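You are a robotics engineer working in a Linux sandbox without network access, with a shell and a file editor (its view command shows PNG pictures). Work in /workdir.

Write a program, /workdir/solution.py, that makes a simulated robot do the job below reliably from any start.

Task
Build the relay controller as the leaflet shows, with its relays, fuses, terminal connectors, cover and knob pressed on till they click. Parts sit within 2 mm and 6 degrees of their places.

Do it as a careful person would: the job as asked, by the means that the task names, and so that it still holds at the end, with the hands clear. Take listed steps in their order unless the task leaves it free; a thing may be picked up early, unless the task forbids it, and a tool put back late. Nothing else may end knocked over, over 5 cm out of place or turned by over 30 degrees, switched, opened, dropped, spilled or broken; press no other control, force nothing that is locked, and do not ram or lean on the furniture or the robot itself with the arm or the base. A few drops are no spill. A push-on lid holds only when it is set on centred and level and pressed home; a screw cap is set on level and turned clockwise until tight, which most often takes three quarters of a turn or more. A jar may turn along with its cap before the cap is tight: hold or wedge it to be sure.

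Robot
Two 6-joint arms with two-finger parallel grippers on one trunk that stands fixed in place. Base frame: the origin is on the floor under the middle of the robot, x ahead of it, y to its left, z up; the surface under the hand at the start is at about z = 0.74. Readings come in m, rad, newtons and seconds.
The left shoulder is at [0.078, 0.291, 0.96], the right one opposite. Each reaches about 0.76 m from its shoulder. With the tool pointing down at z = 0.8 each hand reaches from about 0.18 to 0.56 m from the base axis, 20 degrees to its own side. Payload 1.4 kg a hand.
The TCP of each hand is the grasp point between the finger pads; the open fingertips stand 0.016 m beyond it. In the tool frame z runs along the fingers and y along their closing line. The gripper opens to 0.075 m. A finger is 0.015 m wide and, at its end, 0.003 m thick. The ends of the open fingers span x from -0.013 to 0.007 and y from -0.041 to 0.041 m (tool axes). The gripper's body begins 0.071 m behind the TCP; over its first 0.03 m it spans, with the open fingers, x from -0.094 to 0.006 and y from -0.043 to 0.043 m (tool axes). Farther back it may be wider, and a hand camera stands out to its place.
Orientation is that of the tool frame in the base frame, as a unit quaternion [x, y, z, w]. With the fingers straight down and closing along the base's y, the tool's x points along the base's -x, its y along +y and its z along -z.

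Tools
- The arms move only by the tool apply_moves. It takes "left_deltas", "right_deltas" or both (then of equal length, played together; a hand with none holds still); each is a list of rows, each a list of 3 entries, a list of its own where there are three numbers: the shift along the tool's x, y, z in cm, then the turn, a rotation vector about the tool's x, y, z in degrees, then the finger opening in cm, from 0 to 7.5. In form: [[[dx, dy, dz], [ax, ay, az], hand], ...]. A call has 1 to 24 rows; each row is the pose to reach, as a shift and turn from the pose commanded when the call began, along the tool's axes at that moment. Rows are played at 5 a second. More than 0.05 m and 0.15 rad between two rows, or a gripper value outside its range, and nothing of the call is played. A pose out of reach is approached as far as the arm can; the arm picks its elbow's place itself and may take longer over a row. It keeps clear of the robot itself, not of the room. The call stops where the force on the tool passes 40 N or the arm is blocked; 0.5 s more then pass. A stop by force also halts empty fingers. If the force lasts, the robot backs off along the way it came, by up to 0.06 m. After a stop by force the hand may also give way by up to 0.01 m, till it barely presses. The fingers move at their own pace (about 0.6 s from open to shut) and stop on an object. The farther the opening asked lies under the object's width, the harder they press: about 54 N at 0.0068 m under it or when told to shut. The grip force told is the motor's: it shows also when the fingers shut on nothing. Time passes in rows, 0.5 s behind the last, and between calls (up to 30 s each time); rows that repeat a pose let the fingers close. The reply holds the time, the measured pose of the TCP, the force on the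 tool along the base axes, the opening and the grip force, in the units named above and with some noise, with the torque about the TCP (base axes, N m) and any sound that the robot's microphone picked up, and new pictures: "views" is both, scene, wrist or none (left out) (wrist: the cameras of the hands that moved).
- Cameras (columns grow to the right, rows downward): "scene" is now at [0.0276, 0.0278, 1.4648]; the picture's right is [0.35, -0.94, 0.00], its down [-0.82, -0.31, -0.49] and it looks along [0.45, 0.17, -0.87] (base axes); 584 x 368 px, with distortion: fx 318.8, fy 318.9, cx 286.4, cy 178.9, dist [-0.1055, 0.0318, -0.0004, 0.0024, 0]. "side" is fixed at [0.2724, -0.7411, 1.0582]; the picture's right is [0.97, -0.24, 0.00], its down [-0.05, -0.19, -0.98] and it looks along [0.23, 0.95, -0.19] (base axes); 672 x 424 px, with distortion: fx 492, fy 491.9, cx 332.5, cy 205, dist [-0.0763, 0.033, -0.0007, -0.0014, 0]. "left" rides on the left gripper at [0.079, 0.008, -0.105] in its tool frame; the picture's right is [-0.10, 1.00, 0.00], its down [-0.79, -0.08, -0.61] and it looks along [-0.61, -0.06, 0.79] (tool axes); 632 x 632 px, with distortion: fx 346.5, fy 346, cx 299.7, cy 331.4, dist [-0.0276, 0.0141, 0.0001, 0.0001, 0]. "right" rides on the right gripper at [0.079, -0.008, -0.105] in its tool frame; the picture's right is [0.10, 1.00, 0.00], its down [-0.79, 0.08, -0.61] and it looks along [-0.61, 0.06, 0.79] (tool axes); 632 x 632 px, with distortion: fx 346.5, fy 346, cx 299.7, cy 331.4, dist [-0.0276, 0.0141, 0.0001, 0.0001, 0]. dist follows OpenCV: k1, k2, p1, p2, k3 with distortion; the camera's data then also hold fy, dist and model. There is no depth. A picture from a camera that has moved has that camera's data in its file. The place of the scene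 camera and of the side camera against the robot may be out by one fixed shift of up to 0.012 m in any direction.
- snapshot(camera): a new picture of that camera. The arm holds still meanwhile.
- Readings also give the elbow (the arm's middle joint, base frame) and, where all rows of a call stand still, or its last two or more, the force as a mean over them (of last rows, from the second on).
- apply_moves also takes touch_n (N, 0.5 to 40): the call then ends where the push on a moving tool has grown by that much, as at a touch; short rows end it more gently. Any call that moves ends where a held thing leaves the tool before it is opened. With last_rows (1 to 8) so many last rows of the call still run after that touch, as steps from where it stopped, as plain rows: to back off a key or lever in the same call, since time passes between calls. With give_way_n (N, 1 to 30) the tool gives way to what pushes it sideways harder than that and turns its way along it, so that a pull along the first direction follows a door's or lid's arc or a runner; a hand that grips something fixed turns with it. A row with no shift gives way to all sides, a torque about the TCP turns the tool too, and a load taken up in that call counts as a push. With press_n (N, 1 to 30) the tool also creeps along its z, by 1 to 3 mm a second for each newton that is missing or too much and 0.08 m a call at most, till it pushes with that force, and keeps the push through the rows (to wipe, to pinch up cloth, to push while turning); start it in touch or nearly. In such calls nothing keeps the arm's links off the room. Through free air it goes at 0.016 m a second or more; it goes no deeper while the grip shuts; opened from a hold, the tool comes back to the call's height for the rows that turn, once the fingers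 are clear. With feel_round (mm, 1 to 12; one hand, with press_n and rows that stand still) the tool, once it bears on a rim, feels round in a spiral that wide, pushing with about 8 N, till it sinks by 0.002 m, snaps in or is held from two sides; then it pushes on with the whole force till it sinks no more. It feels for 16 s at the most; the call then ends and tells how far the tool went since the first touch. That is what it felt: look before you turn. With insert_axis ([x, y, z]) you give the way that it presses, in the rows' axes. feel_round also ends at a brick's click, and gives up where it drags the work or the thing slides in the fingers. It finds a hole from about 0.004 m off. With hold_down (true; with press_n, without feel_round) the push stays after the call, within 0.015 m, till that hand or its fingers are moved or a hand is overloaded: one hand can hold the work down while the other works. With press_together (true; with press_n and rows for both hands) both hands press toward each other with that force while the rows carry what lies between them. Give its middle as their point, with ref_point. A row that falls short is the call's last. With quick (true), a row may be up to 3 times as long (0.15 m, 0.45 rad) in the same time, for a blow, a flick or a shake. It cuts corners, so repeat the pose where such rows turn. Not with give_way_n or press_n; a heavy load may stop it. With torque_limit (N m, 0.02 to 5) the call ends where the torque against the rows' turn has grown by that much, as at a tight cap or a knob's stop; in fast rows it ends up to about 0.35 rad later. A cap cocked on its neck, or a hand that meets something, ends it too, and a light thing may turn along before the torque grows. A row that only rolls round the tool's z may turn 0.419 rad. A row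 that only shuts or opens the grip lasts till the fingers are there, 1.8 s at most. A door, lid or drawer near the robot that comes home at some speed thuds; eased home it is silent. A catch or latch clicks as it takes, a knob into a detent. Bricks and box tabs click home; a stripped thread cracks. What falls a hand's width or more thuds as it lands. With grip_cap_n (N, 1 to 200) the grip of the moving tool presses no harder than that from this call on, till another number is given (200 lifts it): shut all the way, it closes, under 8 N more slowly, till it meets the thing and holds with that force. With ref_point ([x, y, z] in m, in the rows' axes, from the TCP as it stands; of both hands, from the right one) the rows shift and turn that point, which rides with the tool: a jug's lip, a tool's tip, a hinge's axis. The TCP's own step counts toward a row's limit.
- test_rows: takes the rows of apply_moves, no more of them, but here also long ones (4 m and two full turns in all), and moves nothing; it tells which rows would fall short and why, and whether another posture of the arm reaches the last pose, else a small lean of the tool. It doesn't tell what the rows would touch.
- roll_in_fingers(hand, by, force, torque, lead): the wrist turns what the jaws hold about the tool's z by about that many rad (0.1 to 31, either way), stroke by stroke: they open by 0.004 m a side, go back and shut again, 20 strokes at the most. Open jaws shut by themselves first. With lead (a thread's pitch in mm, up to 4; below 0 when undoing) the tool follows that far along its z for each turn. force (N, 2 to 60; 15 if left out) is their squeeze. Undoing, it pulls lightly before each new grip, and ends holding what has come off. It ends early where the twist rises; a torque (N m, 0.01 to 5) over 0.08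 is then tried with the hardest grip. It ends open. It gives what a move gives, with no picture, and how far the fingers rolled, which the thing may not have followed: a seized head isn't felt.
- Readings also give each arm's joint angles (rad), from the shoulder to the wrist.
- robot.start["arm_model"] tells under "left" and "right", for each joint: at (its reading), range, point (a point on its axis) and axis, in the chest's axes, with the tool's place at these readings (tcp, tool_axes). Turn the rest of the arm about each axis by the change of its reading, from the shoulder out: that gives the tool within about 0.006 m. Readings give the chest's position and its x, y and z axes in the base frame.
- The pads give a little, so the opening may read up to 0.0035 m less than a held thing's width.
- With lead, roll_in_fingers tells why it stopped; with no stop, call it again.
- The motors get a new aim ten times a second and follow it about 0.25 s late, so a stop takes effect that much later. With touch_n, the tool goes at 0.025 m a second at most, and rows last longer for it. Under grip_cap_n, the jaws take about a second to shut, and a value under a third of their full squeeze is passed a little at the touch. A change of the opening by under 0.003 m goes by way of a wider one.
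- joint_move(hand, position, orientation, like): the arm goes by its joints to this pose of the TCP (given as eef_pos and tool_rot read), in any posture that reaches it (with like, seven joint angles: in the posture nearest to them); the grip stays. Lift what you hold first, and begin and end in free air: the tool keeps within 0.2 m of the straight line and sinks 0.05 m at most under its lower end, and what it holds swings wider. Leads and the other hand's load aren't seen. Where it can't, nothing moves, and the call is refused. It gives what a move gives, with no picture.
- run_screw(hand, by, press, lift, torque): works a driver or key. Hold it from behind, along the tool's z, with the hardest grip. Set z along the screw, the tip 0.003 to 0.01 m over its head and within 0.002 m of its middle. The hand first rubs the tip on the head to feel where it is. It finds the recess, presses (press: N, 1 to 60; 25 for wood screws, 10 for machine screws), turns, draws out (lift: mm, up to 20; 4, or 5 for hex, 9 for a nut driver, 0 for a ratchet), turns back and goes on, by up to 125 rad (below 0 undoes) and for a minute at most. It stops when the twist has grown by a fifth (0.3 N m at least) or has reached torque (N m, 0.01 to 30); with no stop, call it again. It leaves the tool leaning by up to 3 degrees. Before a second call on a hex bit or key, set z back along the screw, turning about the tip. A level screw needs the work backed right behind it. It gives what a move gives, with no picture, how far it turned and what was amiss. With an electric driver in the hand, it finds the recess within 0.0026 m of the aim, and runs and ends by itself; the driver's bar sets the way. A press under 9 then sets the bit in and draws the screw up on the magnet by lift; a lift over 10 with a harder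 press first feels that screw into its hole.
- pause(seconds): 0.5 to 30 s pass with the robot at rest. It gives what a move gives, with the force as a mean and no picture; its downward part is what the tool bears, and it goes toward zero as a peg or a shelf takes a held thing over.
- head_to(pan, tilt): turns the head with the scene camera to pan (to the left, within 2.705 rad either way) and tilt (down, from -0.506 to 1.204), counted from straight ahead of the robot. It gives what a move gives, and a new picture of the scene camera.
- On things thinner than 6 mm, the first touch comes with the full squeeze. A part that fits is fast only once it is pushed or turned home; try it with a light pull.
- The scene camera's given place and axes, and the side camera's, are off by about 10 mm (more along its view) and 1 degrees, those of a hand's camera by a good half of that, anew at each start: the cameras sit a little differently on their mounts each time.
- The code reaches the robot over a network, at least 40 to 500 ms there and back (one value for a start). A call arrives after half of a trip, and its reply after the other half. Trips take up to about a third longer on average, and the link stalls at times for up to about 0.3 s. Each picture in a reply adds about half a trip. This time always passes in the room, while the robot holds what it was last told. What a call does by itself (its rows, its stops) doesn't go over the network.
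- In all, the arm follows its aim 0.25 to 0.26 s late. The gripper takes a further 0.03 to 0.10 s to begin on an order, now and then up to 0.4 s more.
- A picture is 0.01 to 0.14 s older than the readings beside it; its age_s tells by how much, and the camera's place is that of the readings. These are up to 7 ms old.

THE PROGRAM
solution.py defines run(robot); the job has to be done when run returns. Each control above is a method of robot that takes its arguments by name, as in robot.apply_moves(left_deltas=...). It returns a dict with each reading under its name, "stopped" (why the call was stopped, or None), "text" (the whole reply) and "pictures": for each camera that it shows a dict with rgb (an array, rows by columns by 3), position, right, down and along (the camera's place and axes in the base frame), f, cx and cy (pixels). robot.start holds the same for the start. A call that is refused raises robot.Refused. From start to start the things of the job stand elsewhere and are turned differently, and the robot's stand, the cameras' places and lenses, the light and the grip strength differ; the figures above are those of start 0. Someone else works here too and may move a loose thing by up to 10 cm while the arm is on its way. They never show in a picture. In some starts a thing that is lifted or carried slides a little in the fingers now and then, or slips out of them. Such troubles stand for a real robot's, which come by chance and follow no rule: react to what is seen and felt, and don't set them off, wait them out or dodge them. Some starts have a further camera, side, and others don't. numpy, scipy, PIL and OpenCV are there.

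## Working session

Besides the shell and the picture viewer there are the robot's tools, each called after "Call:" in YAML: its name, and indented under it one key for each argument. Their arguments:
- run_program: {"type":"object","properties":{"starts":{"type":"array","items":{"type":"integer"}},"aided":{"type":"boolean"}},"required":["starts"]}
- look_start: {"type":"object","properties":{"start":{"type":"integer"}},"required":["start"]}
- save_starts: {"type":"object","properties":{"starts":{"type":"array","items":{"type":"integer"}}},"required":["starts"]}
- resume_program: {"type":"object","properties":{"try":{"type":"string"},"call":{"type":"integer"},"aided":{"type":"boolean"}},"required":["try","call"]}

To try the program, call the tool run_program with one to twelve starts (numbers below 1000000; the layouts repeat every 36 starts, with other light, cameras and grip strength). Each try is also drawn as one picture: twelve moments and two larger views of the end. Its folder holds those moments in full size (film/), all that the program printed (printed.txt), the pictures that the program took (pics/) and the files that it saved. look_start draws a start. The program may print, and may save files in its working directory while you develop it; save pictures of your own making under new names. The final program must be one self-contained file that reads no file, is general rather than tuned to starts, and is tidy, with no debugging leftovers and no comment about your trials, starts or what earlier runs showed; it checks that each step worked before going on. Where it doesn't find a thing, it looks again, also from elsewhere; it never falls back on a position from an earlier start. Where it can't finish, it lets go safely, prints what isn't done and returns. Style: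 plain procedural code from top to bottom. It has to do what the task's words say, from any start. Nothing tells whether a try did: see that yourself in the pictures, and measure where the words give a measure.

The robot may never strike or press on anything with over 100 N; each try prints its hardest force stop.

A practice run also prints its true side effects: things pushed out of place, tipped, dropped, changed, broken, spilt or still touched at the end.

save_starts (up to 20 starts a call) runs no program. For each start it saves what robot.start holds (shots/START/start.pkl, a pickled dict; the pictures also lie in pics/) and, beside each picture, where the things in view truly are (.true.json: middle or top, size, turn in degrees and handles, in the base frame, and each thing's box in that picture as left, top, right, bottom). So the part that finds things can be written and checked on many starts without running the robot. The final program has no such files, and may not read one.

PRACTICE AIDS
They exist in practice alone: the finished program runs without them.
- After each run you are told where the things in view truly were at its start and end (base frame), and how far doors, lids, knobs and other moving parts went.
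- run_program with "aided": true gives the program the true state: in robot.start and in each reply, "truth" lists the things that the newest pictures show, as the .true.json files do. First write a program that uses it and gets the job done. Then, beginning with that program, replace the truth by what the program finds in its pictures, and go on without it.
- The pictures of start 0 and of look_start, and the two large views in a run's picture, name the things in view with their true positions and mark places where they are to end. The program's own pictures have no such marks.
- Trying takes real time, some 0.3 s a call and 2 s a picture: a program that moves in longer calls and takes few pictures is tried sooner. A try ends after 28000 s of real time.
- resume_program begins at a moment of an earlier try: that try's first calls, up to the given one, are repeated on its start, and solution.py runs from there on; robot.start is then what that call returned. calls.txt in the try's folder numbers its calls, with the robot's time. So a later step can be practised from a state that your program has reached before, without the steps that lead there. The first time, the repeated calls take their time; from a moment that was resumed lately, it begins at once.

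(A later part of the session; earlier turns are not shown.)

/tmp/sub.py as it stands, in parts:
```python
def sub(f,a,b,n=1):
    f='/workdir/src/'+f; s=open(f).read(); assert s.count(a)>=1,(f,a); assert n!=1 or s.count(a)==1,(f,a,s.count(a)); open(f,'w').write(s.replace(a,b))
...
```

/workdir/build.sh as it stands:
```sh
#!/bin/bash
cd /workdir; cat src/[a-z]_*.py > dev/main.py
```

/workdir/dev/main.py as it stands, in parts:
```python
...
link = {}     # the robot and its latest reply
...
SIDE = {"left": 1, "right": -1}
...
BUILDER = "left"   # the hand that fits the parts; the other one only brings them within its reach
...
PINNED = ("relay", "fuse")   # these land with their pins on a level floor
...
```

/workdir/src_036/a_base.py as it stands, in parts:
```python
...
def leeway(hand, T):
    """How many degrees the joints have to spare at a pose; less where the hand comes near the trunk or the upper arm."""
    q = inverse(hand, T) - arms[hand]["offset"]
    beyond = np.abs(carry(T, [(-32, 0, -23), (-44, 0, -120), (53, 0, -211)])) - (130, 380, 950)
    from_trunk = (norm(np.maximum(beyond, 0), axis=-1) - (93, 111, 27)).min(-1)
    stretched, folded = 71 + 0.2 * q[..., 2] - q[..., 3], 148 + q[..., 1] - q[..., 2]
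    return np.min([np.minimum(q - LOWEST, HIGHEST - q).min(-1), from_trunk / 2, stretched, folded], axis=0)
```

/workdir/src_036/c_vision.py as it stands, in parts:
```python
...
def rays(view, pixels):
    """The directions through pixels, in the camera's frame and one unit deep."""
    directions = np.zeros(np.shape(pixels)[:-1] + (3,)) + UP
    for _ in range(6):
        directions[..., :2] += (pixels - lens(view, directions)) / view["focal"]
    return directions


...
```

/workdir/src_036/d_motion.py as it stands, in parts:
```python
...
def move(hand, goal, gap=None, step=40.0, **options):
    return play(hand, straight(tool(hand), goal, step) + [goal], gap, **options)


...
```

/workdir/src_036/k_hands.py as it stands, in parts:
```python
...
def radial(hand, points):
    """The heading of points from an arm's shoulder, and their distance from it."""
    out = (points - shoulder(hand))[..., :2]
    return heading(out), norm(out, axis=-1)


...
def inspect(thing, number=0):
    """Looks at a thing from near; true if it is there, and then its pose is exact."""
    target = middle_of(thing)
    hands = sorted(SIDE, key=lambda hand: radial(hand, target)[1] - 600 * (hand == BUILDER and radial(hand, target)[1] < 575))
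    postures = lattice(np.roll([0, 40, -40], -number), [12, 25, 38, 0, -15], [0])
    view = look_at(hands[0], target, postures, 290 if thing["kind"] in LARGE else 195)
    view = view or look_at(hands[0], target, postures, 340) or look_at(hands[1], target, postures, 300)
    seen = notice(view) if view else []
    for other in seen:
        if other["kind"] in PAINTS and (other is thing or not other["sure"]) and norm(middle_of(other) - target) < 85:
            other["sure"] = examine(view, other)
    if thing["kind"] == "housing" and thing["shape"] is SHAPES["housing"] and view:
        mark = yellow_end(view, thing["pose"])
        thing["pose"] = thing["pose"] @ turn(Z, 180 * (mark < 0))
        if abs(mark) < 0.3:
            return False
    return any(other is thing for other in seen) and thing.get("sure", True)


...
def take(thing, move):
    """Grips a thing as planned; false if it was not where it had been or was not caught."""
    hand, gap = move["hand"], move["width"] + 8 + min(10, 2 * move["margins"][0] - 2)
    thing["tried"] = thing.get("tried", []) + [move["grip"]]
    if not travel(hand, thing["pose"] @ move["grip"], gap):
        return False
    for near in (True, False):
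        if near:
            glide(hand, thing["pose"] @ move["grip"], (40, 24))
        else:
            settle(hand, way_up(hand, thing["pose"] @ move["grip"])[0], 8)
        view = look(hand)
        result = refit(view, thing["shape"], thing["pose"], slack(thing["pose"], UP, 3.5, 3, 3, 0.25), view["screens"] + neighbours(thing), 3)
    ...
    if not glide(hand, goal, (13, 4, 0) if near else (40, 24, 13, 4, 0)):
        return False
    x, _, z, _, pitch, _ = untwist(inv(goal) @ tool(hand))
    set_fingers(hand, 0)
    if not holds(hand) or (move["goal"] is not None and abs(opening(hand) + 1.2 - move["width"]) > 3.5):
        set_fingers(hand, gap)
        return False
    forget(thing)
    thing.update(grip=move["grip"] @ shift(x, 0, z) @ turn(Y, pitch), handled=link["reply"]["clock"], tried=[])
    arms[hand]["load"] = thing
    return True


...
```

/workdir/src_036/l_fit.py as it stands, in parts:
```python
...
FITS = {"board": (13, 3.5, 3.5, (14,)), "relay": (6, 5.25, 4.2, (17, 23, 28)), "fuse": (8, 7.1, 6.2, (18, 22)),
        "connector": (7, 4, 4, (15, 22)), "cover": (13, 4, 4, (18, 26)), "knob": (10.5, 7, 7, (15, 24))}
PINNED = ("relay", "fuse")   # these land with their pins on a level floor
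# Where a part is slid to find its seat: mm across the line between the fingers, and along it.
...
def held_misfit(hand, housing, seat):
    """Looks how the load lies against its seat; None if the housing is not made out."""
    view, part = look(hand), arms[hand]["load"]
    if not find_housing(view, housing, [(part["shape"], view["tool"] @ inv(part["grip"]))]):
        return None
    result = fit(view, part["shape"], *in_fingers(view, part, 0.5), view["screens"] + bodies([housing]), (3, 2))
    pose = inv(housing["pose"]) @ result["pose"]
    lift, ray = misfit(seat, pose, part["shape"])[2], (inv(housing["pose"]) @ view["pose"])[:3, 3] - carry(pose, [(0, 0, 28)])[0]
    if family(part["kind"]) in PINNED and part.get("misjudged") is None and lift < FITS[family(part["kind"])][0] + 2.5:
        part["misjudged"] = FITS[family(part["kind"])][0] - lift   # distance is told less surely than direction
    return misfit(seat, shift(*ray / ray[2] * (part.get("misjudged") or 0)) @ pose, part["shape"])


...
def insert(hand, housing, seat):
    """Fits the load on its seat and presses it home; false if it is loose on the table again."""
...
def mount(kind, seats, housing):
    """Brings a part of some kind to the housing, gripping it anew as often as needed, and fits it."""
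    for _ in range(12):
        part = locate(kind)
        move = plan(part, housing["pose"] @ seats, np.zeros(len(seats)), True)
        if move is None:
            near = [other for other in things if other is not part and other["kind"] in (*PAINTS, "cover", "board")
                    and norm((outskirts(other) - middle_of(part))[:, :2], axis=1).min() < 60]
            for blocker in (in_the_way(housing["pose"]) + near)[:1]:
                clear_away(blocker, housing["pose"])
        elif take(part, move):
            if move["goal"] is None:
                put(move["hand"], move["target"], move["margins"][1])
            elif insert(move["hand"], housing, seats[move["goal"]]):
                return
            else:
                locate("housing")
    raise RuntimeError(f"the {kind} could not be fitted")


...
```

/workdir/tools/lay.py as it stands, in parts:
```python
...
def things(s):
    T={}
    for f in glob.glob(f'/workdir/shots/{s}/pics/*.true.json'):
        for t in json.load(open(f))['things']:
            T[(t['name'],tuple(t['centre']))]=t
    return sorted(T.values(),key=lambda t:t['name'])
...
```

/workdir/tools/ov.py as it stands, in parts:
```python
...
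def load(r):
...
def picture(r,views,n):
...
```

```bash
cd /workdir; export OMP_NUM_THREADS=1; python tools/lg.py 036_start195 516 533 -v | cut -c1-170; python tools/lg.py 036_start207 476 487 -v | cut -c1-170; python tools/ov.py r036_start195 519 525:f 528 r036_start207 479 483:f 485
```

```text
516 refit view516 unit 0.66 (379.0,278.8,739.9 y-95.2 t0.5) [-0.6 -1.7 -0.2  0.1  0.  -0. ]
516 fit view516 green connector 0.42 (341.4,328.4,751.9 y-95.2 t1.8) [ 0.2 -0.9  1.  -1.7  0.7  0. ]
516 fit view516 green connector 0.43 (341.4,328.3,752.0 y-95.2 t1.8) [ 0.2 -0.9 -1.9 -1.8  0.7  0. ]
516 seated_lift  -> 1.46
516 = None
516 = True
516 = None
516 CHECKPOINT 516
516 mount green connector
516 locate green connector
516 inspect <green connector (338.1,-129.2,740.0 y0.0)> 0
519 fit view519 tray 0.98 (479.0,-108.9,741.8 y88.8 t1.0) [-2.3 -1.2  1.8  0.4  1.  -0. ]
519 notice view519 -> [<tray (479.0,-108.9,740.0 y88.8)> <green connector (336.3,-133.5,740.0 y0.0)>]
519 identify view519 green connector 0.92 (334.7,-132.3,740.0 y-102.6 t1.1) ['10.99', '10.98', '10.10']
519 = True
519 = <green connector (334.8,-132.1,740.0 y-102.6)>
519 plan <green connector (334.8,-132.1,740.0 y-102.6)> -> [right w14 grip[  0.   0. 180.]@[ 0.7  0.  29. ] ->(331.0,-26.0,740.0 y-150.0) cost 68 goal None margins [10 10
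519 take <green connector (334.8,-132.1,740.0 y-102.6)>
526 refit view526 green connector 0.12 (323.3,-127.6,739.1 y-95.7) [ -1.8 -12.2  -0.9   0.   -0.    6.9]
528 refit view528 green connector 0.26 (323.1,-130.1,741.9 y-102.5) [  0.6 -11.9   1.9   0.   -0.    0.1]
528 = False
528 locate green connector
528 inspect <green connector (334.8,-132.1,740.0 y-102.6)> 0
533 fit view533 tray 0.50 (480.8,-110.1,740.8 y89.1 t0.8) [-1.1 -1.9  0.8  0.   0.8  0.2]
533 best_fit view533 tray 0.97 (479.9,-108.9,741.7 y89.0 t1.0)
533 notice view533 -> [<tray (479.9,-108.9,740.0 y89.0)> <green connector (601.1,-163.0,740.0 y0.0)> <green connector (334.8,-132.1,740.0 y-102.6)>]
533 identify view533 green connector 0.90 (335.4,-131.6,740.6 y-102.4 t0.8) ['10.87', '10.86', '9.96']
533 = True
533 = <green connector (335.5,-131.5,740.0 y-102.4)>
533 plan <green connector (335.5,-131.5,740.0 y-102.4)> -> [right w23 grip[ -0.  -0. -90.]@[ 0.  -0.7 29. ] ->(331.0,-26.0,740.0 y-120.0) cost 68 goal None margins [10 10
533 take <green connector (335.5,-131.5,740.0 y-102.4)>

476 refit view476 unit 0.67 (378.0,308.9,738.9 y-88.6 t0.4) [ 0.1 -0.4  0.4 -0.1 -0.  -0. ]
476 fit view476 red fuse 0.83 (378.4,271.8,750.2 y-88.7 t1.2) [ 0.1 -0.4  0.   0.1  0.8 -0.1]
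476 fit view476 red fuse 0.92 (378.5,272.3,750.9 y-88.8 t2.9) [-0.5 -0.4 -2.3  0.2  2.5 -0.2]
476 seated_lift  -> 0.93
476 = None
476 = True
476 = None
476 CHECKPOINT 476
476 mount green connector
476 locate green connector
476 inspect <green connector (212.9,11.3,740.0 y-93.3)> 0
479 fit view479 tray 0.95 (375.5,-61.2,739.4 y88.0 t0.5) [ 0.3  5.2 -0.6 -0.1  0.5 -0.2]
479 notice view479 -> [<tray (375.5,-61.2,740.0 y88.0)> <green connector (212.9,11.3,740.0 y-93.3)>]
479 identify view479 green connector 0.53 (210.0,14.4,743.0 y-93.4 t4.3) ['10.26', '10.15', '9.58']
479 = True
479 = <green connector (211.2,14.3,740.0 y-93.4)>
479 plan <green connector (211.2,14.3,740.0 y-93.4)> -> [left w23 grip[ -0.  -0. -90.]@[ 0.  -0.7 29. ] ->(335.9,353.9,751.3 y-88.6) cost 45 goal 0 margins [10  3]]
479 take <green connector (211.2,14.3,740.0 y-93.4)>
483 refit view483 green connector 0.00 (211.2,14.3,740.0 y-93.4) [ 0.  0.  0.  0.  0. -0.]
485 refit view485 green connector 0.31 (215.0,12.9,740.5 y-92.6) [ 1.2  3.8  0.5 -0.  -0.   0.8]
485 = False
485 locate green connector
485 inspect <green connector (211.2,14.3,740.0 y-93.4)> 0
487 fit view487 tray 0.81 (374.7,-61.5,739.4 y88.0 t0.4) [-0.3  0.7 -0.6  0.   0.4 -0. ]
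487 notice view487 -> [<tray (374.7,-61.5,740.0 y88.0)> <green connector (211.2,14.3,740.0 y-93.4)>]
487 identify view487 green connector 0.51 (210.1,14.2,742.6 y-93.4 t2.8) ['10.34', '10.22', '9.68']
487 = True
487 = <green connector (210.9,14.1,740.0 y-93.4)>
487 plan <green connector (210.9,14.1,740.0 y-93.4)> -> [left w23 grip[ -0.  -0. -90.]@[ 0.  -0.7 33.5] ->(335.9,353.9,751.3 y-88.6) cost 45 goal 0 margins [10  6]]
487 take <green connector (210.9,14.1,740.0 y-93.4)>
```

View /workdir/v.png

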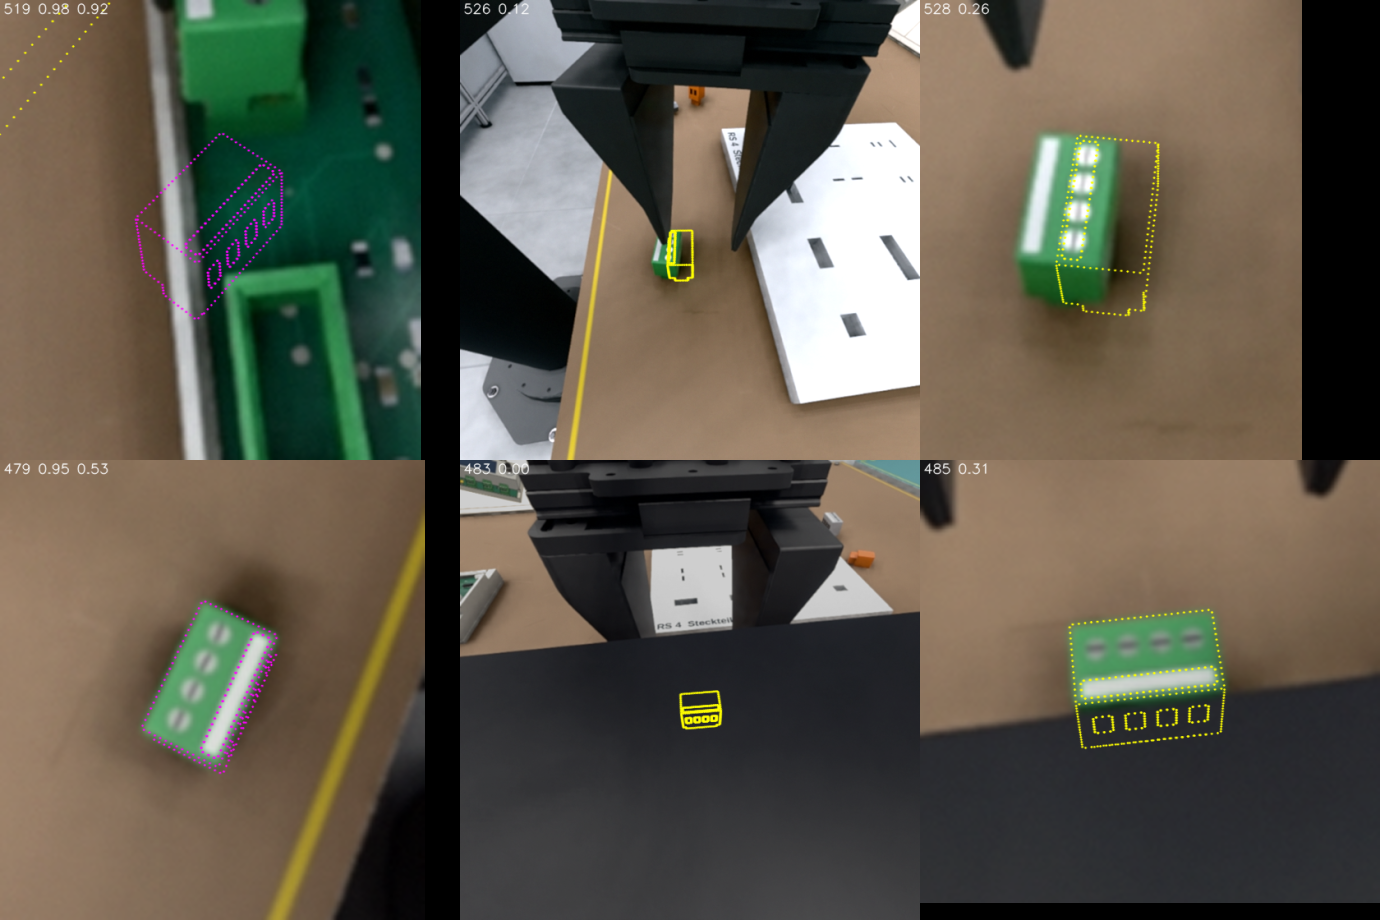

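```bash
cd /workdir; export OMP_NUM_THREADS=1; python tools/lg.py 036_start195 0 41 -v | grep -v "^[0-9]* *fit" | cut -c1-250; cat > /tmp/t.py <<'E'
import sys; sys.path[:0]=['/workdir/dev','/workdir/tools']
from ov import *
np.set_printoptions(precision=1,suppress=True,linewidth=200)
views,fits=load('036_start195')
for n in (519,526): print(n,views[n][0]['hand'],[t['centre'] for t in views[n][2] if 'green term' in t['name'] or 'tray' in t['name']])
views,fits=load('036_start207')
A=[];b=[]
for n in (483,485,491,493,500,502):
    if n not in views: continue
    v=picture('036_start207',views,n);dark=(v['image'].max(-1)<80)
    for c in (60,570):
        col=dark[:,c];r=np.nonzero(~col)[0];r=r.min() if col[0] else 0
        d=rays(v,np.array([[c,r]],float))[0]@v['pose'][:3,:3].T;e=v['pose'][:3,3]
        print(n,c,r,e,d/norm(d)*100)
E
python /tmp/t.py
```

```text
0 get_ready
2 find_fingers left -> True
4 find_fingers right -> True
5 best_fit view5 tray 0.99 (482.5,-86.1,748.5 y89.5 t1.3)
5 best_fit view5 board 0.79 (367.9,502.2,753.2 y80.6 t0.6)
5 best_fit view5 cover 0.98 (590.4,551.4,757.7 y57.5 t1.2)
5 best_fit view5 housing 0.71 (598.8,237.5,756.4 y14.4 t0.8)
7 best_fit view7 board 0.69 (355.4,485.1,742.4 y81.1 t1.0)
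7 solve_calibration  -> [0.4 0.6 0.4 0.7 0.1] [0.4 0.6 0.7] left [-0.1  0.1 -0.2 -1.   0.2 -0.5] [ 2.8 -3.4 10.   0.1  0.3  0.3] right [ 0. -0. -0.  0.  0.  0.] [ 0.3 -0.4 11.9 -0.2 -0.  -0.4]
9 best_fit view9 cover 0.99 (586.8,542.8,741.1 y57.0 t0.6)
9 solve_calibration  -> [0.5 0.9 0.5 0.7 0.5 1. ] [0.7 0.9 1. ] left [ 0.1  0.3 -0.3 -1.   0.2  0.3] [ 2.8 -3.6 10.   0.   0.3  0.3] right [-0. -0.  0.  0. -0.  0.] [ 0.3 -0.4 11.9 -0.2 -0.  -
11 best_fit view11 board 0.82 (362.5,488.9,741.4 y81.1 t0.6)
11 solve_calibration  -> [0.5 0.8 0.6 0.7 1.  1.  1. ] [1. 1. 1.] left [ 0.   0.4 -0.4 -1.2 -0.  -0.1] [ 2.5 -3.4 10.   0.1  0.4  0.3] right [-0.  0. -0. -0.  0. -0.] [ 0.3 -0.4 11.9 -0.2 -0.  
13 best_fit view13 board 0.89 (363.3,488.7,740.9 y80.7 t0.6)
13 best_fit view13 cover 0.92 (586.0,539.9,738.8 y57.1 t1.2)
15 best_fit view15 board 0.65 (361.1,488.1,741.9 y80.9 t1.1)
17 best_fit view17 board 0.85 (364.5,491.8,741.3 y81.0 t0.2)
17 best_fit view17 cover 1.00 (587.3,543.3,741.7 y57.6 t0.5)
19 best_fit view19 board 0.80 (364.2,490.5,740.9 y80.7 t0.5)
21 best_fit view21 board 0.84 (361.9,490.3,741.5 y80.7 t0.7)
21 solve_calibration  -> array(14,) [2.1 2.4 2.9] left [ 0.1 -0.3  0.5 -1.6 -0.2 -0.1] [ 1.9 -2.8  9.9  0.4  0.6  0.2] right [ 0. -0.  0.  0.  0. -0.] [ 0.3 -0.4 11.9 -0.2 -0.  -0.4] head [ 4.9
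24 best_fit view24 tray 0.99 (488.5,-88.9,750.1 y87.9 t3.4)
24 solve_calibration  -> array(15,) [2.1 2.4 2.9] left [ 0.3 -0.3  0.5 -1.7 -0.2 -0.1] [ 1.9 -2.8  9.9  0.4  0.6  0.2] right [-0.4  0.6  0.2  2.4 -0.2 -1.2] [ 0.2 -0.3 11.9 -0.1 -0.  -0.4] head
26 best_fit view26 tray 0.97 (469.5,-98.4,742.2 y88.7 t0.4)
26 solve_calibration  -> array(16,) [2.1 2.4 2.9] left [ 0.4 -0.3  0.6 -1.7 -0.2 -0.1] [ 1.9 -2.8  9.9  0.4  0.6  0.2] right [-0.6  0.3  0.7  2.4 -0.3 -1.8] [ 0.2 -0.4 11.9 -0.2 -0.  -0.4] head
28 best_fit view28 tray 0.98 (469.1,-97.7,740.0 y89.1 t0.8)
28 solve_calibration  -> array(17,) [2.2 2.4 2.9] left [ 0.4 -0.3  0.6 -1.7 -0.2 -0.1] [ 1.9 -2.8  9.9  0.4  0.6  0.2] right [-0.8  0.4  0.5  3.  -0.5 -2.3] [ 0.7 -1.  11.9 -0.5 -0.2 -0.4] head
30 best_fit view30 tray 1.00 (469.9,-102.4,739.5 y89.1 t0.4)
32 best_fit view32 tray 1.00 (469.1,-106.2,739.3 y89.1 t0.4)
34 best_fit view34 tray 1.00 (466.7,-103.2,739.9 y89.2 t0.3)
36 best_fit view36 tray 1.00 (468.9,-106.4,739.5 y89.1 t0.5)
38 best_fit view38 tray 1.00 (467.9,-108.1,737.6 y89.3 t0.9)
38 solve_calibration  -> array(22,) [2.2 2.4 2.9] left [ 0.5 -0.4  0.6 -1.7 -0.2 -0.1] [ 1.9 -2.8  9.9  0.4  0.6  0.2] right [-0.8 -0.2  1.2  3.  -0.9 -2.7] [ 1.8 -1.5 12.  -0.7 -0.7 -0.4] head
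38 solve_calibration  -> array(22,) [2.2 2.4 2.9] left [ 0.5 -0.4  0.6 -1.7 -0.2 -0.1] [ 1.9 -2.8  9.9  0.4  0.6  0.2] right [-0.8 -0.2  1.2  3.  -0.9 -2.7] [ 1.8 -1.5 12.  -0.7 -0.7 -0.4] head
41 notice view41 -> list16 | tray(469,-103), board(362,486), cover(587,535), housing(591,219), leaflet(839,270), grey con?(414,145), yellow f?(451,247), red fuse?(630,9), relay?(480,-266), gree
41 = None
41 CHECKPOINT 41
41 place_housing
41 locate housing
41 inspect <housing (590.9,219.5,740.0 y13.6)> 0

519 left [[0.335, -0.124, 0.752], [0.34, 0.331, 0.764], [0.599, -0.155, 0.752], [0.48, -0.1, 0.746]]
526 right [[0.335, -0.124, 0.752], [0.34, 0.331, 0.764], [0.599, -0.155, 0.752], [0.48, -0.1, 0.746]]
483 60 418 [129.   22.9 889.8] [ 57.4 -64.  -51. ]
483 570 367 [129.   22.9 889.8] [ 63.6  54.3 -54.8]
485 60 282 [131.7  23.4 932.1] [ 31.5 -61.  -72.7]
485 570 214 [131.7  23.4 932.1] [ 34.9  56.7 -74.6]
491 60 396 [127.5  21.5 895. ] [ 54.2 -64.  -54.5]
491 570 345 [127.5  21.5 895. ] [ 60.1  55.  -58. ]
493 60 0 [130.8  24.  931.7] [-16.9 -41.  -89.6]
493 570 221 [130.8  24.  931.7] [ 35.9  56.7 -74.1]
500 60 424 [127.8  22.  889. ] [ 58.5 -63.9 -49.9]
500 570 376 [127.8  22.  889. ] [ 65.1  54.  -53.3]
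502 60 291 [128.3  24.7 932.7] [ 33.3 -61.3 -71.6]
502 570 223 [128.3  24.7 932.7] [ 36.9  56.8 -73.6]
```

```bash
cd /workdir; export OMP_NUM_THREADS=1; cat tools/sub.py; cat tools/plantest.py; cat > /tmp/e.py <<'E'
import sys; sys.path.insert(0,'/workdir/tools')
from sub import *
sub('a_base','''[(-32, 0, -23), (-44, 0, -120), (53, 0, -211)]''','''[(-32, 0, -23), (-44, 0, -120), (53, 0, -211), (88, 0, -115)]''')
sub('a_base','''(93, 111, 27))''','''(93, 111, 27, 52))''')
sub('k_hands','''    hands = sorted(SIDE, key=lambda hand: radial(hand, target)[1] - 600 * (hand == BUILDER and radial(hand, target)[1] < 575))
''','''    first = thing.get("taker") or (BUILDER if radial(BUILDER, target)[1] < 575 else None)
    hands = sorted(SIDE, key=lambda hand: (hand != first, radial(hand, target)[1]))
''')
sub('k_hands','''    thing["tried"] = thing.get("tried", []) + [move["grip"]]
''','''    thing.update(tried=thing.get("tried", []) + [move["grip"]], taker=hand)
''')
sub('k_hands','''handled=link["reply"]["clock"], tried=[])''','''handled=link["reply"]["clock"], tried=[], taker=None)''')
sub('l_fit','''"connector": (7, 4, 4, (15, 22))''','''"connector": (6.2, 3, 2, (15, 22))''')
sub('l_fit','''PINNED = ("relay", "fuse")   # these land with their pins on a level floor''','''LEVEL_LANDING = ("relay", "fuse", "connector")   # these come to rest at a known height when they miss''')
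sub('l_fit','''in PINNED and part.get("misjudged") is None and lift <''','''in LEVEL_LANDING and part.get("misjudged") is None and 2.5 < lift <''')
sub('l_fit','''for _ in range(12):''','''for _ in range(16):''')
E
python /tmp/e.py; ./build.sh; time python tools/plantest.py $(seq 0 35) 2>&1 | cut -c1-220
```

```text
def sub(f,a,b,n=1):
    f='/workdir/src/'+f; s=open(f).read(); assert s.count(a)>=1,(f,a); assert n!=1 or s.count(a)==1,(f,a,s.count(a)); open(f,'w').write(s.replace(a,b))
def redo(f,name,text):
    "replace a whole top-level function"
    import re
    f='/workdir/src/'+f; s=open(f).read(); m=re.search(r'^def '+name+r'\(.*?(?=^\S|\Z)',s,re.S|re.M)
    m=re.compile(r'^def '+name+r'\(.*?\n(?=\n\n|\Z)',re.S|re.M).search(s); assert m,name
    open(f,'w').write(s[:m.start()]+text.strip('\n')+'\n'+s[m.end():] if text.strip() else s[:m.start()]+s[m.end()+2:])
import sys;sys.path.insert(0,'/workdir/dev')
from dbg import *
import lay
def world(s,rng):
    things.clear();tr=lay.things(s)
    for h in SIDE: arms[h]=dict(offset=np.zeros(6))
    for t in from_truth(tr):
        k=t['kind'];sh=t['shape']
        if t['tilt']>30:
            hgt=2*(t['centre'][2]-740);ext=sh['high']-sh['low']
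            rest=RESTS[rng.integers(1,3) if abs(hgt-ext[0])<abs(hgt-ext[1])+.5 or 'fuse' in k else rng.integers(3,5)]
            t['pose']=resting(sh,turn(Z,heading(t['pose'][:2,0])+90*rng.integers(4))@rest,t['centre'],740)
        elif k in PAINTS: t['pose'][2,3]=max(740,t['centre'][2]-sh['high'][2]/2-.6)
        things.append(t)
    far=max(t['centre'][0] for t in things);lf=[t for t in tr if t['name']=='leaflet']
    c=np.array(lf[0]['centre'])*1000 if lf else np.array([far+140,200,0]);things.append(dict(kind='leaflet',shape=shape_of([slab(0,0,45,175,(0,260),WHITE)],50),pose=shift(c[0],c[1],740)))
    ty=first('tray')['centre'];link['table']=ConvexHull(lattice([ty[0]-220,ty[0]+500],[ty[1]-270,ty[1]+850])).equations
def trial(s,verbose=False):
    rng=np.random.default_rng(s);world(s,rng);t0=time.time();log=[];moves=0
    def bring(t,goals,gc,fitting=True):
        nonlocal moves
        tag=''
        for i in range(5):
            p=plan(t,goals,gc,fitting)
            if p is None:
                gs=np.array([g[0] for g in grips_at_rest(t['kind'],rest_of(t['pose']),True)]);lw=max(leeway(h,t['pose']@gs).max() for h in SIDE)
                log.append(f"FAIL {t['kind']} at {t['pose'][:2,3].round()} z{t['pose'][2,2]:.0f} yaw{heading(t['pose'][:2,0]):.0f} lee{lw:.0f} '{tag}'");t['pose']=goals[0];return False
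            T=t['pose']@p['grip'];tag+=f"{p['hand'][0]}{slant(T[:3,2],-UP):.0f}"+('L' if abs(T[2,1])>.1 else '')+('' if p['margins'].min()>=3 else '!')+(f"[{p['cost']:.0f}]" if i==0 and p['cost']>150 else '');t['pose']=p['target'];moves+=1
            if p['goal'] is not None: log.append(t['kind'][:3]+':'+tag);return True
        log.append('LOOP '+t['kind'])
    H=first('housing');sites,c=best_sites(H);here=site_costs(H,H['pose'][None])[0];log.append(f'site {c[0]:.0f} {here:.0f}')
    if c[0]>1e3: return print(s,'NO SITE')
    site=sites[0] if here>c[0]+20 else H['pose']
    for t in list(things):
        if t is not H and distance_to_zone(site,outskirts(t))==0:
            g=free_places(t,relief(t),[rest_of(t['pose'])],lambda sp:distance_to_zone(site,np.c_[sp,0*sp[:,0]][:,None])>np.ptp(t['shape']['corners'],axis=0).max()/2+20);log.append('CLEAR');bring(t,g,norm(g[:,:2,3]-(330,250),axis=1)/30,False)
    if here>c[0]+20: bring(H,site[None],c[:1],False)
    for step in STEPS:
        for kind,seats in step:
            ts=[t for t in things if t['kind']==kind]
            if not ts: continue
            t=min(ts,key=lambda t:norm(t['pose'][:2,3]-H['pose'][:2,3]));bring(t,H['pose']@seats,np.zeros(len(seats)))
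            things[:]=[x for x in things if x is not t];H['shape']=joined(H['shape'],t['shape'],seats[0])
    print(s,moves,f'{time.time()-t0:.0f}s',' '.join(l for l in log if verbose or any(c in l for c in 'FL![') or 'site' in l),flush=True)
if __name__=='__main__':
    for s in sys.argv[1:]: trial(int(s),len(sys.argv)<4)
0 20 3s site 77 160226 CLEAR
1 21 3s site 9 150061
2 21 3s site 37 160030
3 22 3s site 13 150035
4 23 6s site 40 150093 rel:l32[155]l47l0 gre:r55!l0
5 22 3s site 28 102
6 24 4s site 19 160007
7 27 6s site 10 150074 rel:r0!l47l0
8 22 3s site 24 150087
9 20 3s site 17 150041
10 21 4s site 23 41 CLEAR
11 22 4s site 41 150043 rel:r47!l0
12 23 4s site 12 150117
13 22 4s site 9 150135
14 22 3s site 8 150116
15 23 4s site 77 150118 CLEAR
16 23 5s site 42 inf
17 25 4s site 68 160109 CLEAR
18 24 5s site 26 92
19 22 5s site 12 160083 cov:l38Ll0
20 22 3s site 77 150107 CLEAR
21 23 5s site 73 150153 CLEAR CLEAR yel:r45[164]r0l47 red:l47!
22 22 5s site 17 150042
23 24 4s site 23 150082
24 22 4s site 12 150082
25 21 3s site 10 150126
26 22 3s site 28 160064
27 23 4s site 26 150108
28 27 5s site 9 150040
29 21 5s site 13 150022 FAIL yellow fuse at [443. -98.] z1 yaw180 lee65 ''
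30 21 4s site 9 150039
31 22 4s site 10 10026
32 23 4s site 22 150069 cov:l14Ll0
33 25 5s site 47 150125 CLEAR
34 23 4s site 7 150151
35 22 3s site 11 150035 gre:l0!Traceback (most recent call last):
  File "/tmp/e.py", line 3, in <module>
    sub('a_base','''[(-32, 0, -23), (-44, 0, -120), (53, 0, -211)]''','''[(-32, 0, -23), (-44, 0, -120), (53, 0, -211), (88, 0, -115)]''')
    ~~~^^^^^^^^^^^^^^^^^^^^^^^^^^^^^^^^^^^^^^^^^^^^^^^^^^^^^^^^^^^^^^^^^^^^^^^^^^^^^^^^^^^^^^^^^^^^^^^^^^^^^^^^^^^^^^^^^^^^^^^^^^^^^^^^^^^
  File "/workdir/tools/sub.py", line 2, in sub
    f='/workdir/src/'+f; s=open(f).read(); assert s.count(a)>=1,(f,a); assert n!=1 or s.count(a)==1,(f,a,s.count(a)); open(f,'w').write(s.replace(a,b))
                           ~~~~^^^
FileNotFoundError: [Errno 2] No such file or directory: '/workdir/src/a_base'

real	2m26.127s
user	2m22.419s
sys	0m2.823s
```

```bash
cd /workdir; export OMP_NUM_THREADS=1; sed -i "s#f='/workdir/src/'+f;#f='/workdir/src/'+f.removesuffix('.py')+'.py';#" tools/sub.py; python /tmp/e.py && ./build.sh && (python tools/plantest.py $(seq 0 17) > /tmp/p1.txt & python tools/plantest.py $(seq 18 35) > /tmp/p2.txt; wait); cat /tmp/p1.txt /tmp/p2.txt | grep -E "FAIL|LOOP|NO SITE|:" | cut -c1-200; ls shots | head -50 | tr '\n' ' '; cat tools/lay.py | head -20
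```

```text
4 23 6s site 40 150093 rel:l32[155]l47l0 gre:r55!l0
5 22 4s site 28 102 red:l12!l47
7 27 6s site 10 150074 rel:r0!l47l0
11 24 5s site 41 150043 rel:r47!l0
19 22 5s site 12 160083 cov:l38Ll0
21 23 5s site 73 150153 CLEAR CLEAR yel:r45[165]l0l47 red:l47!
27 26 7s site 26 150108 gre:l55[153]l0
29 21 5s site 13 150022 FAIL yellow fuse at [443. -98.] z1 yaw180 lee65 ''
32 23 4s site 22 150069 cov:l14Ll0
0 1 10 11 12 13 14 15 16 17 18 19 2 20 21 22 23 24 25 26 27 28 29 3 30 31 32 33 34 35 4 5 6 7 8 9 import json,glob,pickle,numpy as np,cv2
def things(s):
    T={}
    for f in glob.glob(f'/workdir/shots/{s}/pics/*.true.json'):
        for t in json.load(open(f))['things']:
            T[(t['name'],tuple(t['centre']))]=t
    return sorted(T.values(),key=lambda t:t['name'])
if __name__=='__main__':
  ims=[]
  for s in range(36):
    T=things(s)
    st=pickle.load(open(f'shots/{s}/start.pkl','rb'))
    print(s,len(T),list(st['pictures']),[ (t['name'].split()[-1][:4],t['centre'],t['yaw'],t['tilt']) for t in T if 'controller' in t['name'] or 'tray' in t['name']], [(t['name'],t['tilt']) for t in T if t['tilt'] and 'fuse' not in t['name']],[t['tilt'] for t in T if 'fuse' in t['name']])
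    im=np.full((270,400,3),255,np.uint8)
    def P(x,y): return (int(200-y*330),int(270-x*300))
    for t in T:
        a=np.radians(t['yaw']);c=np.array(t['centre'][:2]);sx,sy=t['size'][:2]
        if t['tilt']: sx=sy
        R=np.array([[np.cos(a),-np.sin(a)],[np.sin(a),np.cos(a)]])
        pts=[P(*(c+R@np.array([i*sx/2,j*sy/2]))) for i,j in((1,1),(1,-1),(-1,-1),(-1,1))]
```

```bash
cd /workdir; export OMP_NUM_THREADS=1; python tools/lg.py 031_start137 | grep -A2 "yellow fuse" | cut -c1-900;  python tools/lg.py 032_start154 | grep -A2 "red fuse" | cut -c1-900; python - <<'E'
import sys;sys.path.insert(0,'/workdir/tools')
import lay
for s in (29,10,31):
    for t in lay.things(s):
        if 'fuse' in t['name'] or 'tray' in t['name']: print(s,t)
E
```

```text
#441 855s mount yellow fuse: iy.84 ✗444 iy.72 [r29 c69 via 283,118,740 y150] TAK448 .43 PUT458 HEARD: THUD [-0.2 -1.2 -3.3] .41 STOPPED: STOPPED IN ROW 1 (RIGHT HAND): THE FORCE ON THE TOOL PASSED ITS LIMIT AT 40 N (TH HEARD: THUD, THUD [1.2 0.1 -1.3] ✗470
#479 955s withdraw: END cpu 64
#447 994s mount red fuse: ir.36 ✗450 ir.39 ✗452 ir.40 ✗458 ir.36 ✗460 ir.34 ✗466 ir.35 ✗468
#471 1056s withdraw: END cpu 55
29 {'name': 'red blade fuse', 'centre': [0.541, -0.052, 0.744], 'size': [0.009, 0.029, 0.029], 'yaw': -142.0, 'tilt': 90, 'foot_top_z': [0.74, 0.749], 'box': [155, 350, 178, 370]}
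29 {'name': 'white parts tray', 'centre': [0.43, -0.2, 0.746], 'size': [0.21, 0.18, 0.013], 'yaw': -90.0, 'tilt': 0, 'foot_top_z': [0.74, 0.753], 'box': [-35, 218, 136, 360]}
29 {'name': 'yellow blade fuse', 'centre': [0.443, -0.098, 0.761], 'size': [0.009, 0.029, 0.029], 'yaw': 180.0, 'tilt': 0, 'foot_top_z': [0.746, 0.775], 'box': [89, 303, 123, 320]}
10 {'name': 'red blade fuse', 'centre': [0.482, 0.008, 0.749], 'size': [0.009, 0.029, 0.029], 'yaw': -174.0, 'tilt': 109, 'foot_top_z': [0.74, 0.758], 'box': [212, 321, 229, 338]}
10 {'name': 'white parts tray', 'centre': [0.38, -0.1, 0.746], 'size': [0.21, 0.18, 0.013], 'yaw': -90.0, 'tilt': 0, 'foot_top_z': [0.74, 0.753], 'box': [-35, 147, 205, 331]}
10 {'name': 'yellow blade fuse', 'centre': [0.504, -0.226, 0.744], 'size': [0.009, 0.029, 0.029], 'yaw': 128.0, 'tilt': 90, 'foot_top_z': [0.74, 0.749], 'box': [17, 334, 51, 359]}
31 {'name': 'red blade fuse', 'centre': [0.473, -0.039, 0.749], 'size': [0.009, 0.029, 0.029], 'yaw': 163.0, 'tilt': 110, 'foot_top_z': [0.74, 0.758], 'box': [6, 308, 42, 328]}
31 {'name': 'white parts tray', 'centre': [0.368, -0.034, 0.746], 'size': [0.21, 0.18, 0.013], 'yaw': -95.0, 'tilt': 0, 'foot_top_z': [0.74, 0.753], 'box': [-35, 124, 105, 309]}
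31 {'name': 'yellow blade fuse', 'centre': [0.286, 0.319, 0.744], 'size': [0.009, 0.029, 0.029], 'yaw': 29.0, 'tilt': 90, 'foot_top_z': [0.74, 0.749], 'box': [289, 58, 337, 119]}
```

```bash
cd /workdir; export OMP_NUM_THREADS=1; python tools/lg.py 031_start137 441 479 -v | cut -c1-200;  python tools/ov.py r031_start137 447 453 455:f 463:f r032_start154 450:n 450 452 458
```

```text
441 refit view441 unit 0.78 (383.7,75.4,742.0 y54.5 t1.4) [-0.3 -0.3  1.8 -0.1  0.2  0.1]
441 fit view441 relay 0.77 (381.8,73.4,753.3 y54.2 t1.5) [ 0.1  0.2 -0.3 -0.2 -0.  -0.3]
441 fit view441 relay 0.76 (381.8,73.4,753.4 y54.2 t1.5) [ 0.1  0.2 -3.3 -0.2 -0.  -0.3]
441 seated_lift  -> -0.28
441 = True
441 = None
441 CHECKPOINT 441
441 mount yellow fuse
441 locate yellow fuse
441 inspect <yellow fuse (458.1,-122.8,740.0 y0.0)> 0
444 fit view444 tray 0.72 (426.3,-197.6,740.7 y90.7 t0.3) [-1.6 -3.3  0.7 -0.2 -0.2 -0.3]
444 fit view444 unit 0.73 (382.7,73.6,742.9 y54.9 t0.2) [-2.1 -0.3  2.9  0.2  0.2  0.4]
444 notice view444 -> [<tray (426.3,-197.6,740.0 y90.7)> <housing (382.7,73.6,740.0 y54.9)> <red fuse (526.1,-54.7,740.0 y0.0)> <yellow fuse (444.4,-87.7,740.0 y0.0)>]
444 identify view444 yellow fuse 0.84 (440.3,-93.9,742.8 y-179.3 t1.7) ['10.55', '10.55', '9.84']
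444 = False
444 inspect <yellow fuse (439.7,-93.8,740.0 y-179.3)> 0
448 fit view448 tray 0.30 (428.5,-204.6,734.9 y90.2 t2.2) [-7.  -2.2 -5.1  0.8 -2.1 -0.6]
448 best_fit view448 tray 0.92 (429.7,-200.2,748.7 y90.5 t1.6)
448 notice view448 -> [<tray (429.7,-200.2,740.0 y90.5)> <grey connector (634.0,-332.0,740.0 y0.0)> <yellow fuse (454.6,-110.6,740.0 y0.0)> <red fuse (531.1,-51.2,740.0 y0.0)>]
448 identify view448 yellow fuse 0.72 (442.8,-99.2,750.5 y-179.3 t2.3) ['10.73', '10.73', '10.73']
448 = True
448 = <yellow fuse (442.5,-98.6,753.0 y-179.3)>
448 plan <yellow fuse (442.5,-98.6,753.0 y-179.3)> -> [right w29 grip[  0.   0. 180.]@[ 0.7  0.  31. ] ->(283.0,118.0,740.0 y150.0) cost 69 goal None margins [10 10]]
448 take <yellow fuse (442.5,-98.6,753.0 y-179.3)>
454 refit view454 yellow fuse 0.43 (436.6,-94.5,752.2 y-179.4 t2.0) [ 5.8 -4.1 -0.8 -0.2  1.9 -0.1]
458 = True
458 put right (283.0,118.0,740.0 y150.0) 10
459 !! {'heard': 'thud'} [-0.2 -1.2 -3.3]
461 refit view461 yellow fuse 0.41 (285.0,125.0,778.3 y148.3 t7.9) [-1.2  0.3 -0.5 -0.3  6.2 -0.2]
465 !! {'stopped': 'stopped in row 1 (right hand): the force on the tool passed its limit at 40 N (the readings are from after the stop); the commanded pose is now the measured one'} [-0.8  0.8 
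466 let_go  -> <yellow fuse (282.0,126.4,765.8 y150.0 t2.9)>
466 = True
466 locate yellow fuse
466 inspect <yellow fuse (283.0,118.0,740.0 y150.0)> 0
467 !! {'heard': 'thud, thud'} [ 1.2  0.1 -1.3]
470 fit view470 unit 0.79 (383.1,72.3,741.4 y54.3 t1.4) [-0.8 -1.1  1.4 -0.3  1.3 -0.5]
470 notice view470 -> [<housing (383.1,72.3,740.0 y54.3)> <green connector (328.4,163.2,740.0 y138.1)> <green connector (271.8,6.7,740.0 y0.0)> <red fuse (518.8,-43.8,740.0 y0.0)> <green connect
470 = False
472 fit view472 tray 0.00 (429.7,-200.2,740.0 y90.5) [0. 0. 0. 0. 0. 0.]
472 best_fit view472 tray 0.07 (280.3,12.8,762.0 y147.2 t9.0)
472 fit view472 cover 0.85 (477.2,370.1,739.6 y-93.3 t0.9) [-0.4 -4.  -0.4 -0.7 -0.6  0.2]
472 fit view472 unit 0.76 (378.7,76.9,742.6 y54.5 t0.3) [1.1 6.2 2.6 0.  0.3 0.2]
472 notice view472 -> list8 | tray(430,-200), cover(477,370), leaflet(756,98), red fuse?(524,-48), knob?(572,352), green co(328,163), green co?(527,31), housing(379,77), grey con?(436,56), knob?
473 fit view473 tray 0.00 (429.7,-200.2,740.0 y90.5) [0. 0. 0. 0. 0. 0.]
473 best_fit view473 tray 0.08 (307.6,-105.0,739.5 y63.8 t1.6)
473 fit view473 cover 0.87 (480.3,372.4,741.8 y-93.2 t0.8) [-2.5  2.9  1.8 -0.7 -0.4  0.1]
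473 fit view473 unit 0.75 (382.1,79.9,742.6 y54.2 t0.5) [ 4.4 -1.   2.6  0.   0.5 -0.3]
473 notice view473 -> list8 | tray(430,-200), cover(480,372), leaflet(756,98), red fuse?(527,-45), knob?(574,356), green co(328,163), green co?(530,34), housing(382,80), grey con?(436,56), green
474 fit view474 tray 0.00 (429.7,-200.2,740.0 y90.5) [0. 0. 0. 0. 0. 0.]
474 best_fit view474 tray 0.04 (309.3,-125.4,737.9 y55.3 t3.4)
474 fit view474 cover 0.85 (477.9,371.8,740.7 y-93.2 t1.0) [ 0.8 -2.3  0.7 -0.7 -0.6  0. ]
474 fit view474 unit 0.75 (380.4,79.2,741.4 y54.6 t0.4) [-1.6  1.   1.4  0.1  0.4  0.4]
474 notice view474 -> list8 | tray(430,-200), cover(478,372), leaflet(756,98), red fuse?(524,-46), knob?(571,355), green co(328,163), green co?(526,32), housing(380,79), grey con?(436,56), green
475 fit view475 tray 0.00 (429.7,-200.2,740.0 y90.5) [0. 0. 0. 0. 0. 0.]
475 best_fit view475 tray 0.12 (358.3,-33.4,752.9 y142.1 t4.9)
475 fit view475 cover 0.85 (477.0,370.4,739.7 y-93.1 t0.9) [ 1.4 -0.8 -0.3 -0.7 -0.5  0.1]
475 fit view475 unit 0.77 (378.7,77.1,742.5 y54.6 t0.4) [-2.7  0.1  2.5  0.1  0.4 -0. ]
475 notice view475 -> list8 | tray(430,-200), cover(477,370), leaflet(756,98), red fuse?(524,-48), knob?(571,353), green co(328,163), green co?(527,30), housing(379,77), grey con?(436,56), green
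476 fit view476 tray 0.00 (429.7,-200.2,740.0 y90.5) [0. 0. 0. 0. 0. 0.]
476 best_fit view476 tray 0.07 (310.6,-104.6,738.5 y65.1 t1.2)
476 fit view476 cover 0.87 (480.2,372.6,741.8 y-93.2 t0.8) [-2.3  3.1  1.8 -0.7 -0.4 -0.1]
476 fit view476 unit 0.75 (381.5,79.7,743.9 y54.3 t0.7) [ 3.7 -0.7  3.9  0.3  0.7 -0.3]
476 notice view476 -> list8 | tray(430,-200), cover(480,373), leaflet(756,98), red fuse?(526,-45), knob?(574,356), green co(328,163), green co?(529,34), housing(381,80), grey con?(436,56), green
477 fit view477 tray 0.00 (429.7,-200.2,740.0 y90.5) [0. 0. 0. 0. 0. 0.]
477 best_fit view477 tray 0.05 (311.7,-128.1,731.1 y53.2 t2.4)
477 fit view477 cover 0.85 (478.3,371.7,740.3 y-93.1 t0.8) [ 1.  -1.9  0.3 -0.6 -0.6  0.1]
477 fit view477 unit 0.73 (380.2,78.9,742.1 y54.4 t0.4) [-1.4  0.6  2.1 -0.3  0.4  0.1]
477 notice view477 -> list8 | tray(430,-200), cover(478,372), leaflet(756,98), red fuse?(525,-46), knob?(572,355), green co(328,163), green co?(527,32), housing(380,79), grey con?(436,56), green
478 fit view478 tray 0.00 (429.7,-200.2,740.0 y90.5) [0. 0. 0. 0. 0. 0.]
478 best_fit view478 tray 0.07 (265.3,-21.8,752.4 y146.4 t5.3)
478 fit view478 cover 0.85 (477.0,370.3,739.6 y-93.1 t0.8) [ 1.4 -1.2 -0.4 -0.6 -0.6 -0. ]
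478 fit view478 unit 0.78 (378.5,77.0,742.7 y54.5 t0.5) [-2.5  0.2  2.7  0.2  0.5  0.1]
478 notice view478 -> list8 | tray(430,-200), cover(477,370), leaflet(756,98), red fuse?(524,-48), knob?(571,353), green co(328,163), green co?(527,30), housing(379,77), grey con?(436,56), green
479 fit view479 tray 0.00 (429.7,-200.2,740.0 y90.5) [0. 0. 0. 0. 0. 0.]
479 best_fit view479 tray 0.08 (308.9,-105.0,738.4 y64.1 t1.4)
479 fit view479 cover 0.86 (480.2,372.6,741.7 y-93.2 t0.8) [-2.4  3.1  1.7 -0.7 -0.4 -0.1]
479 fit view479 unit 0.75 (381.3,79.6,743.9 y54.3 t0.7) [ 3.7 -0.8  3.9  0.   0.7 -0.3]
479 notice view479 -> list8 | tray(430,-200), cover(480,373), leaflet(756,98), red fuse?(526,-45), knob?(574,357), green co(328,163), green co?(529,34), housing(381,80), grey con?(436,56), green
479 withdraw
479 = None
479 END cpu 64
```

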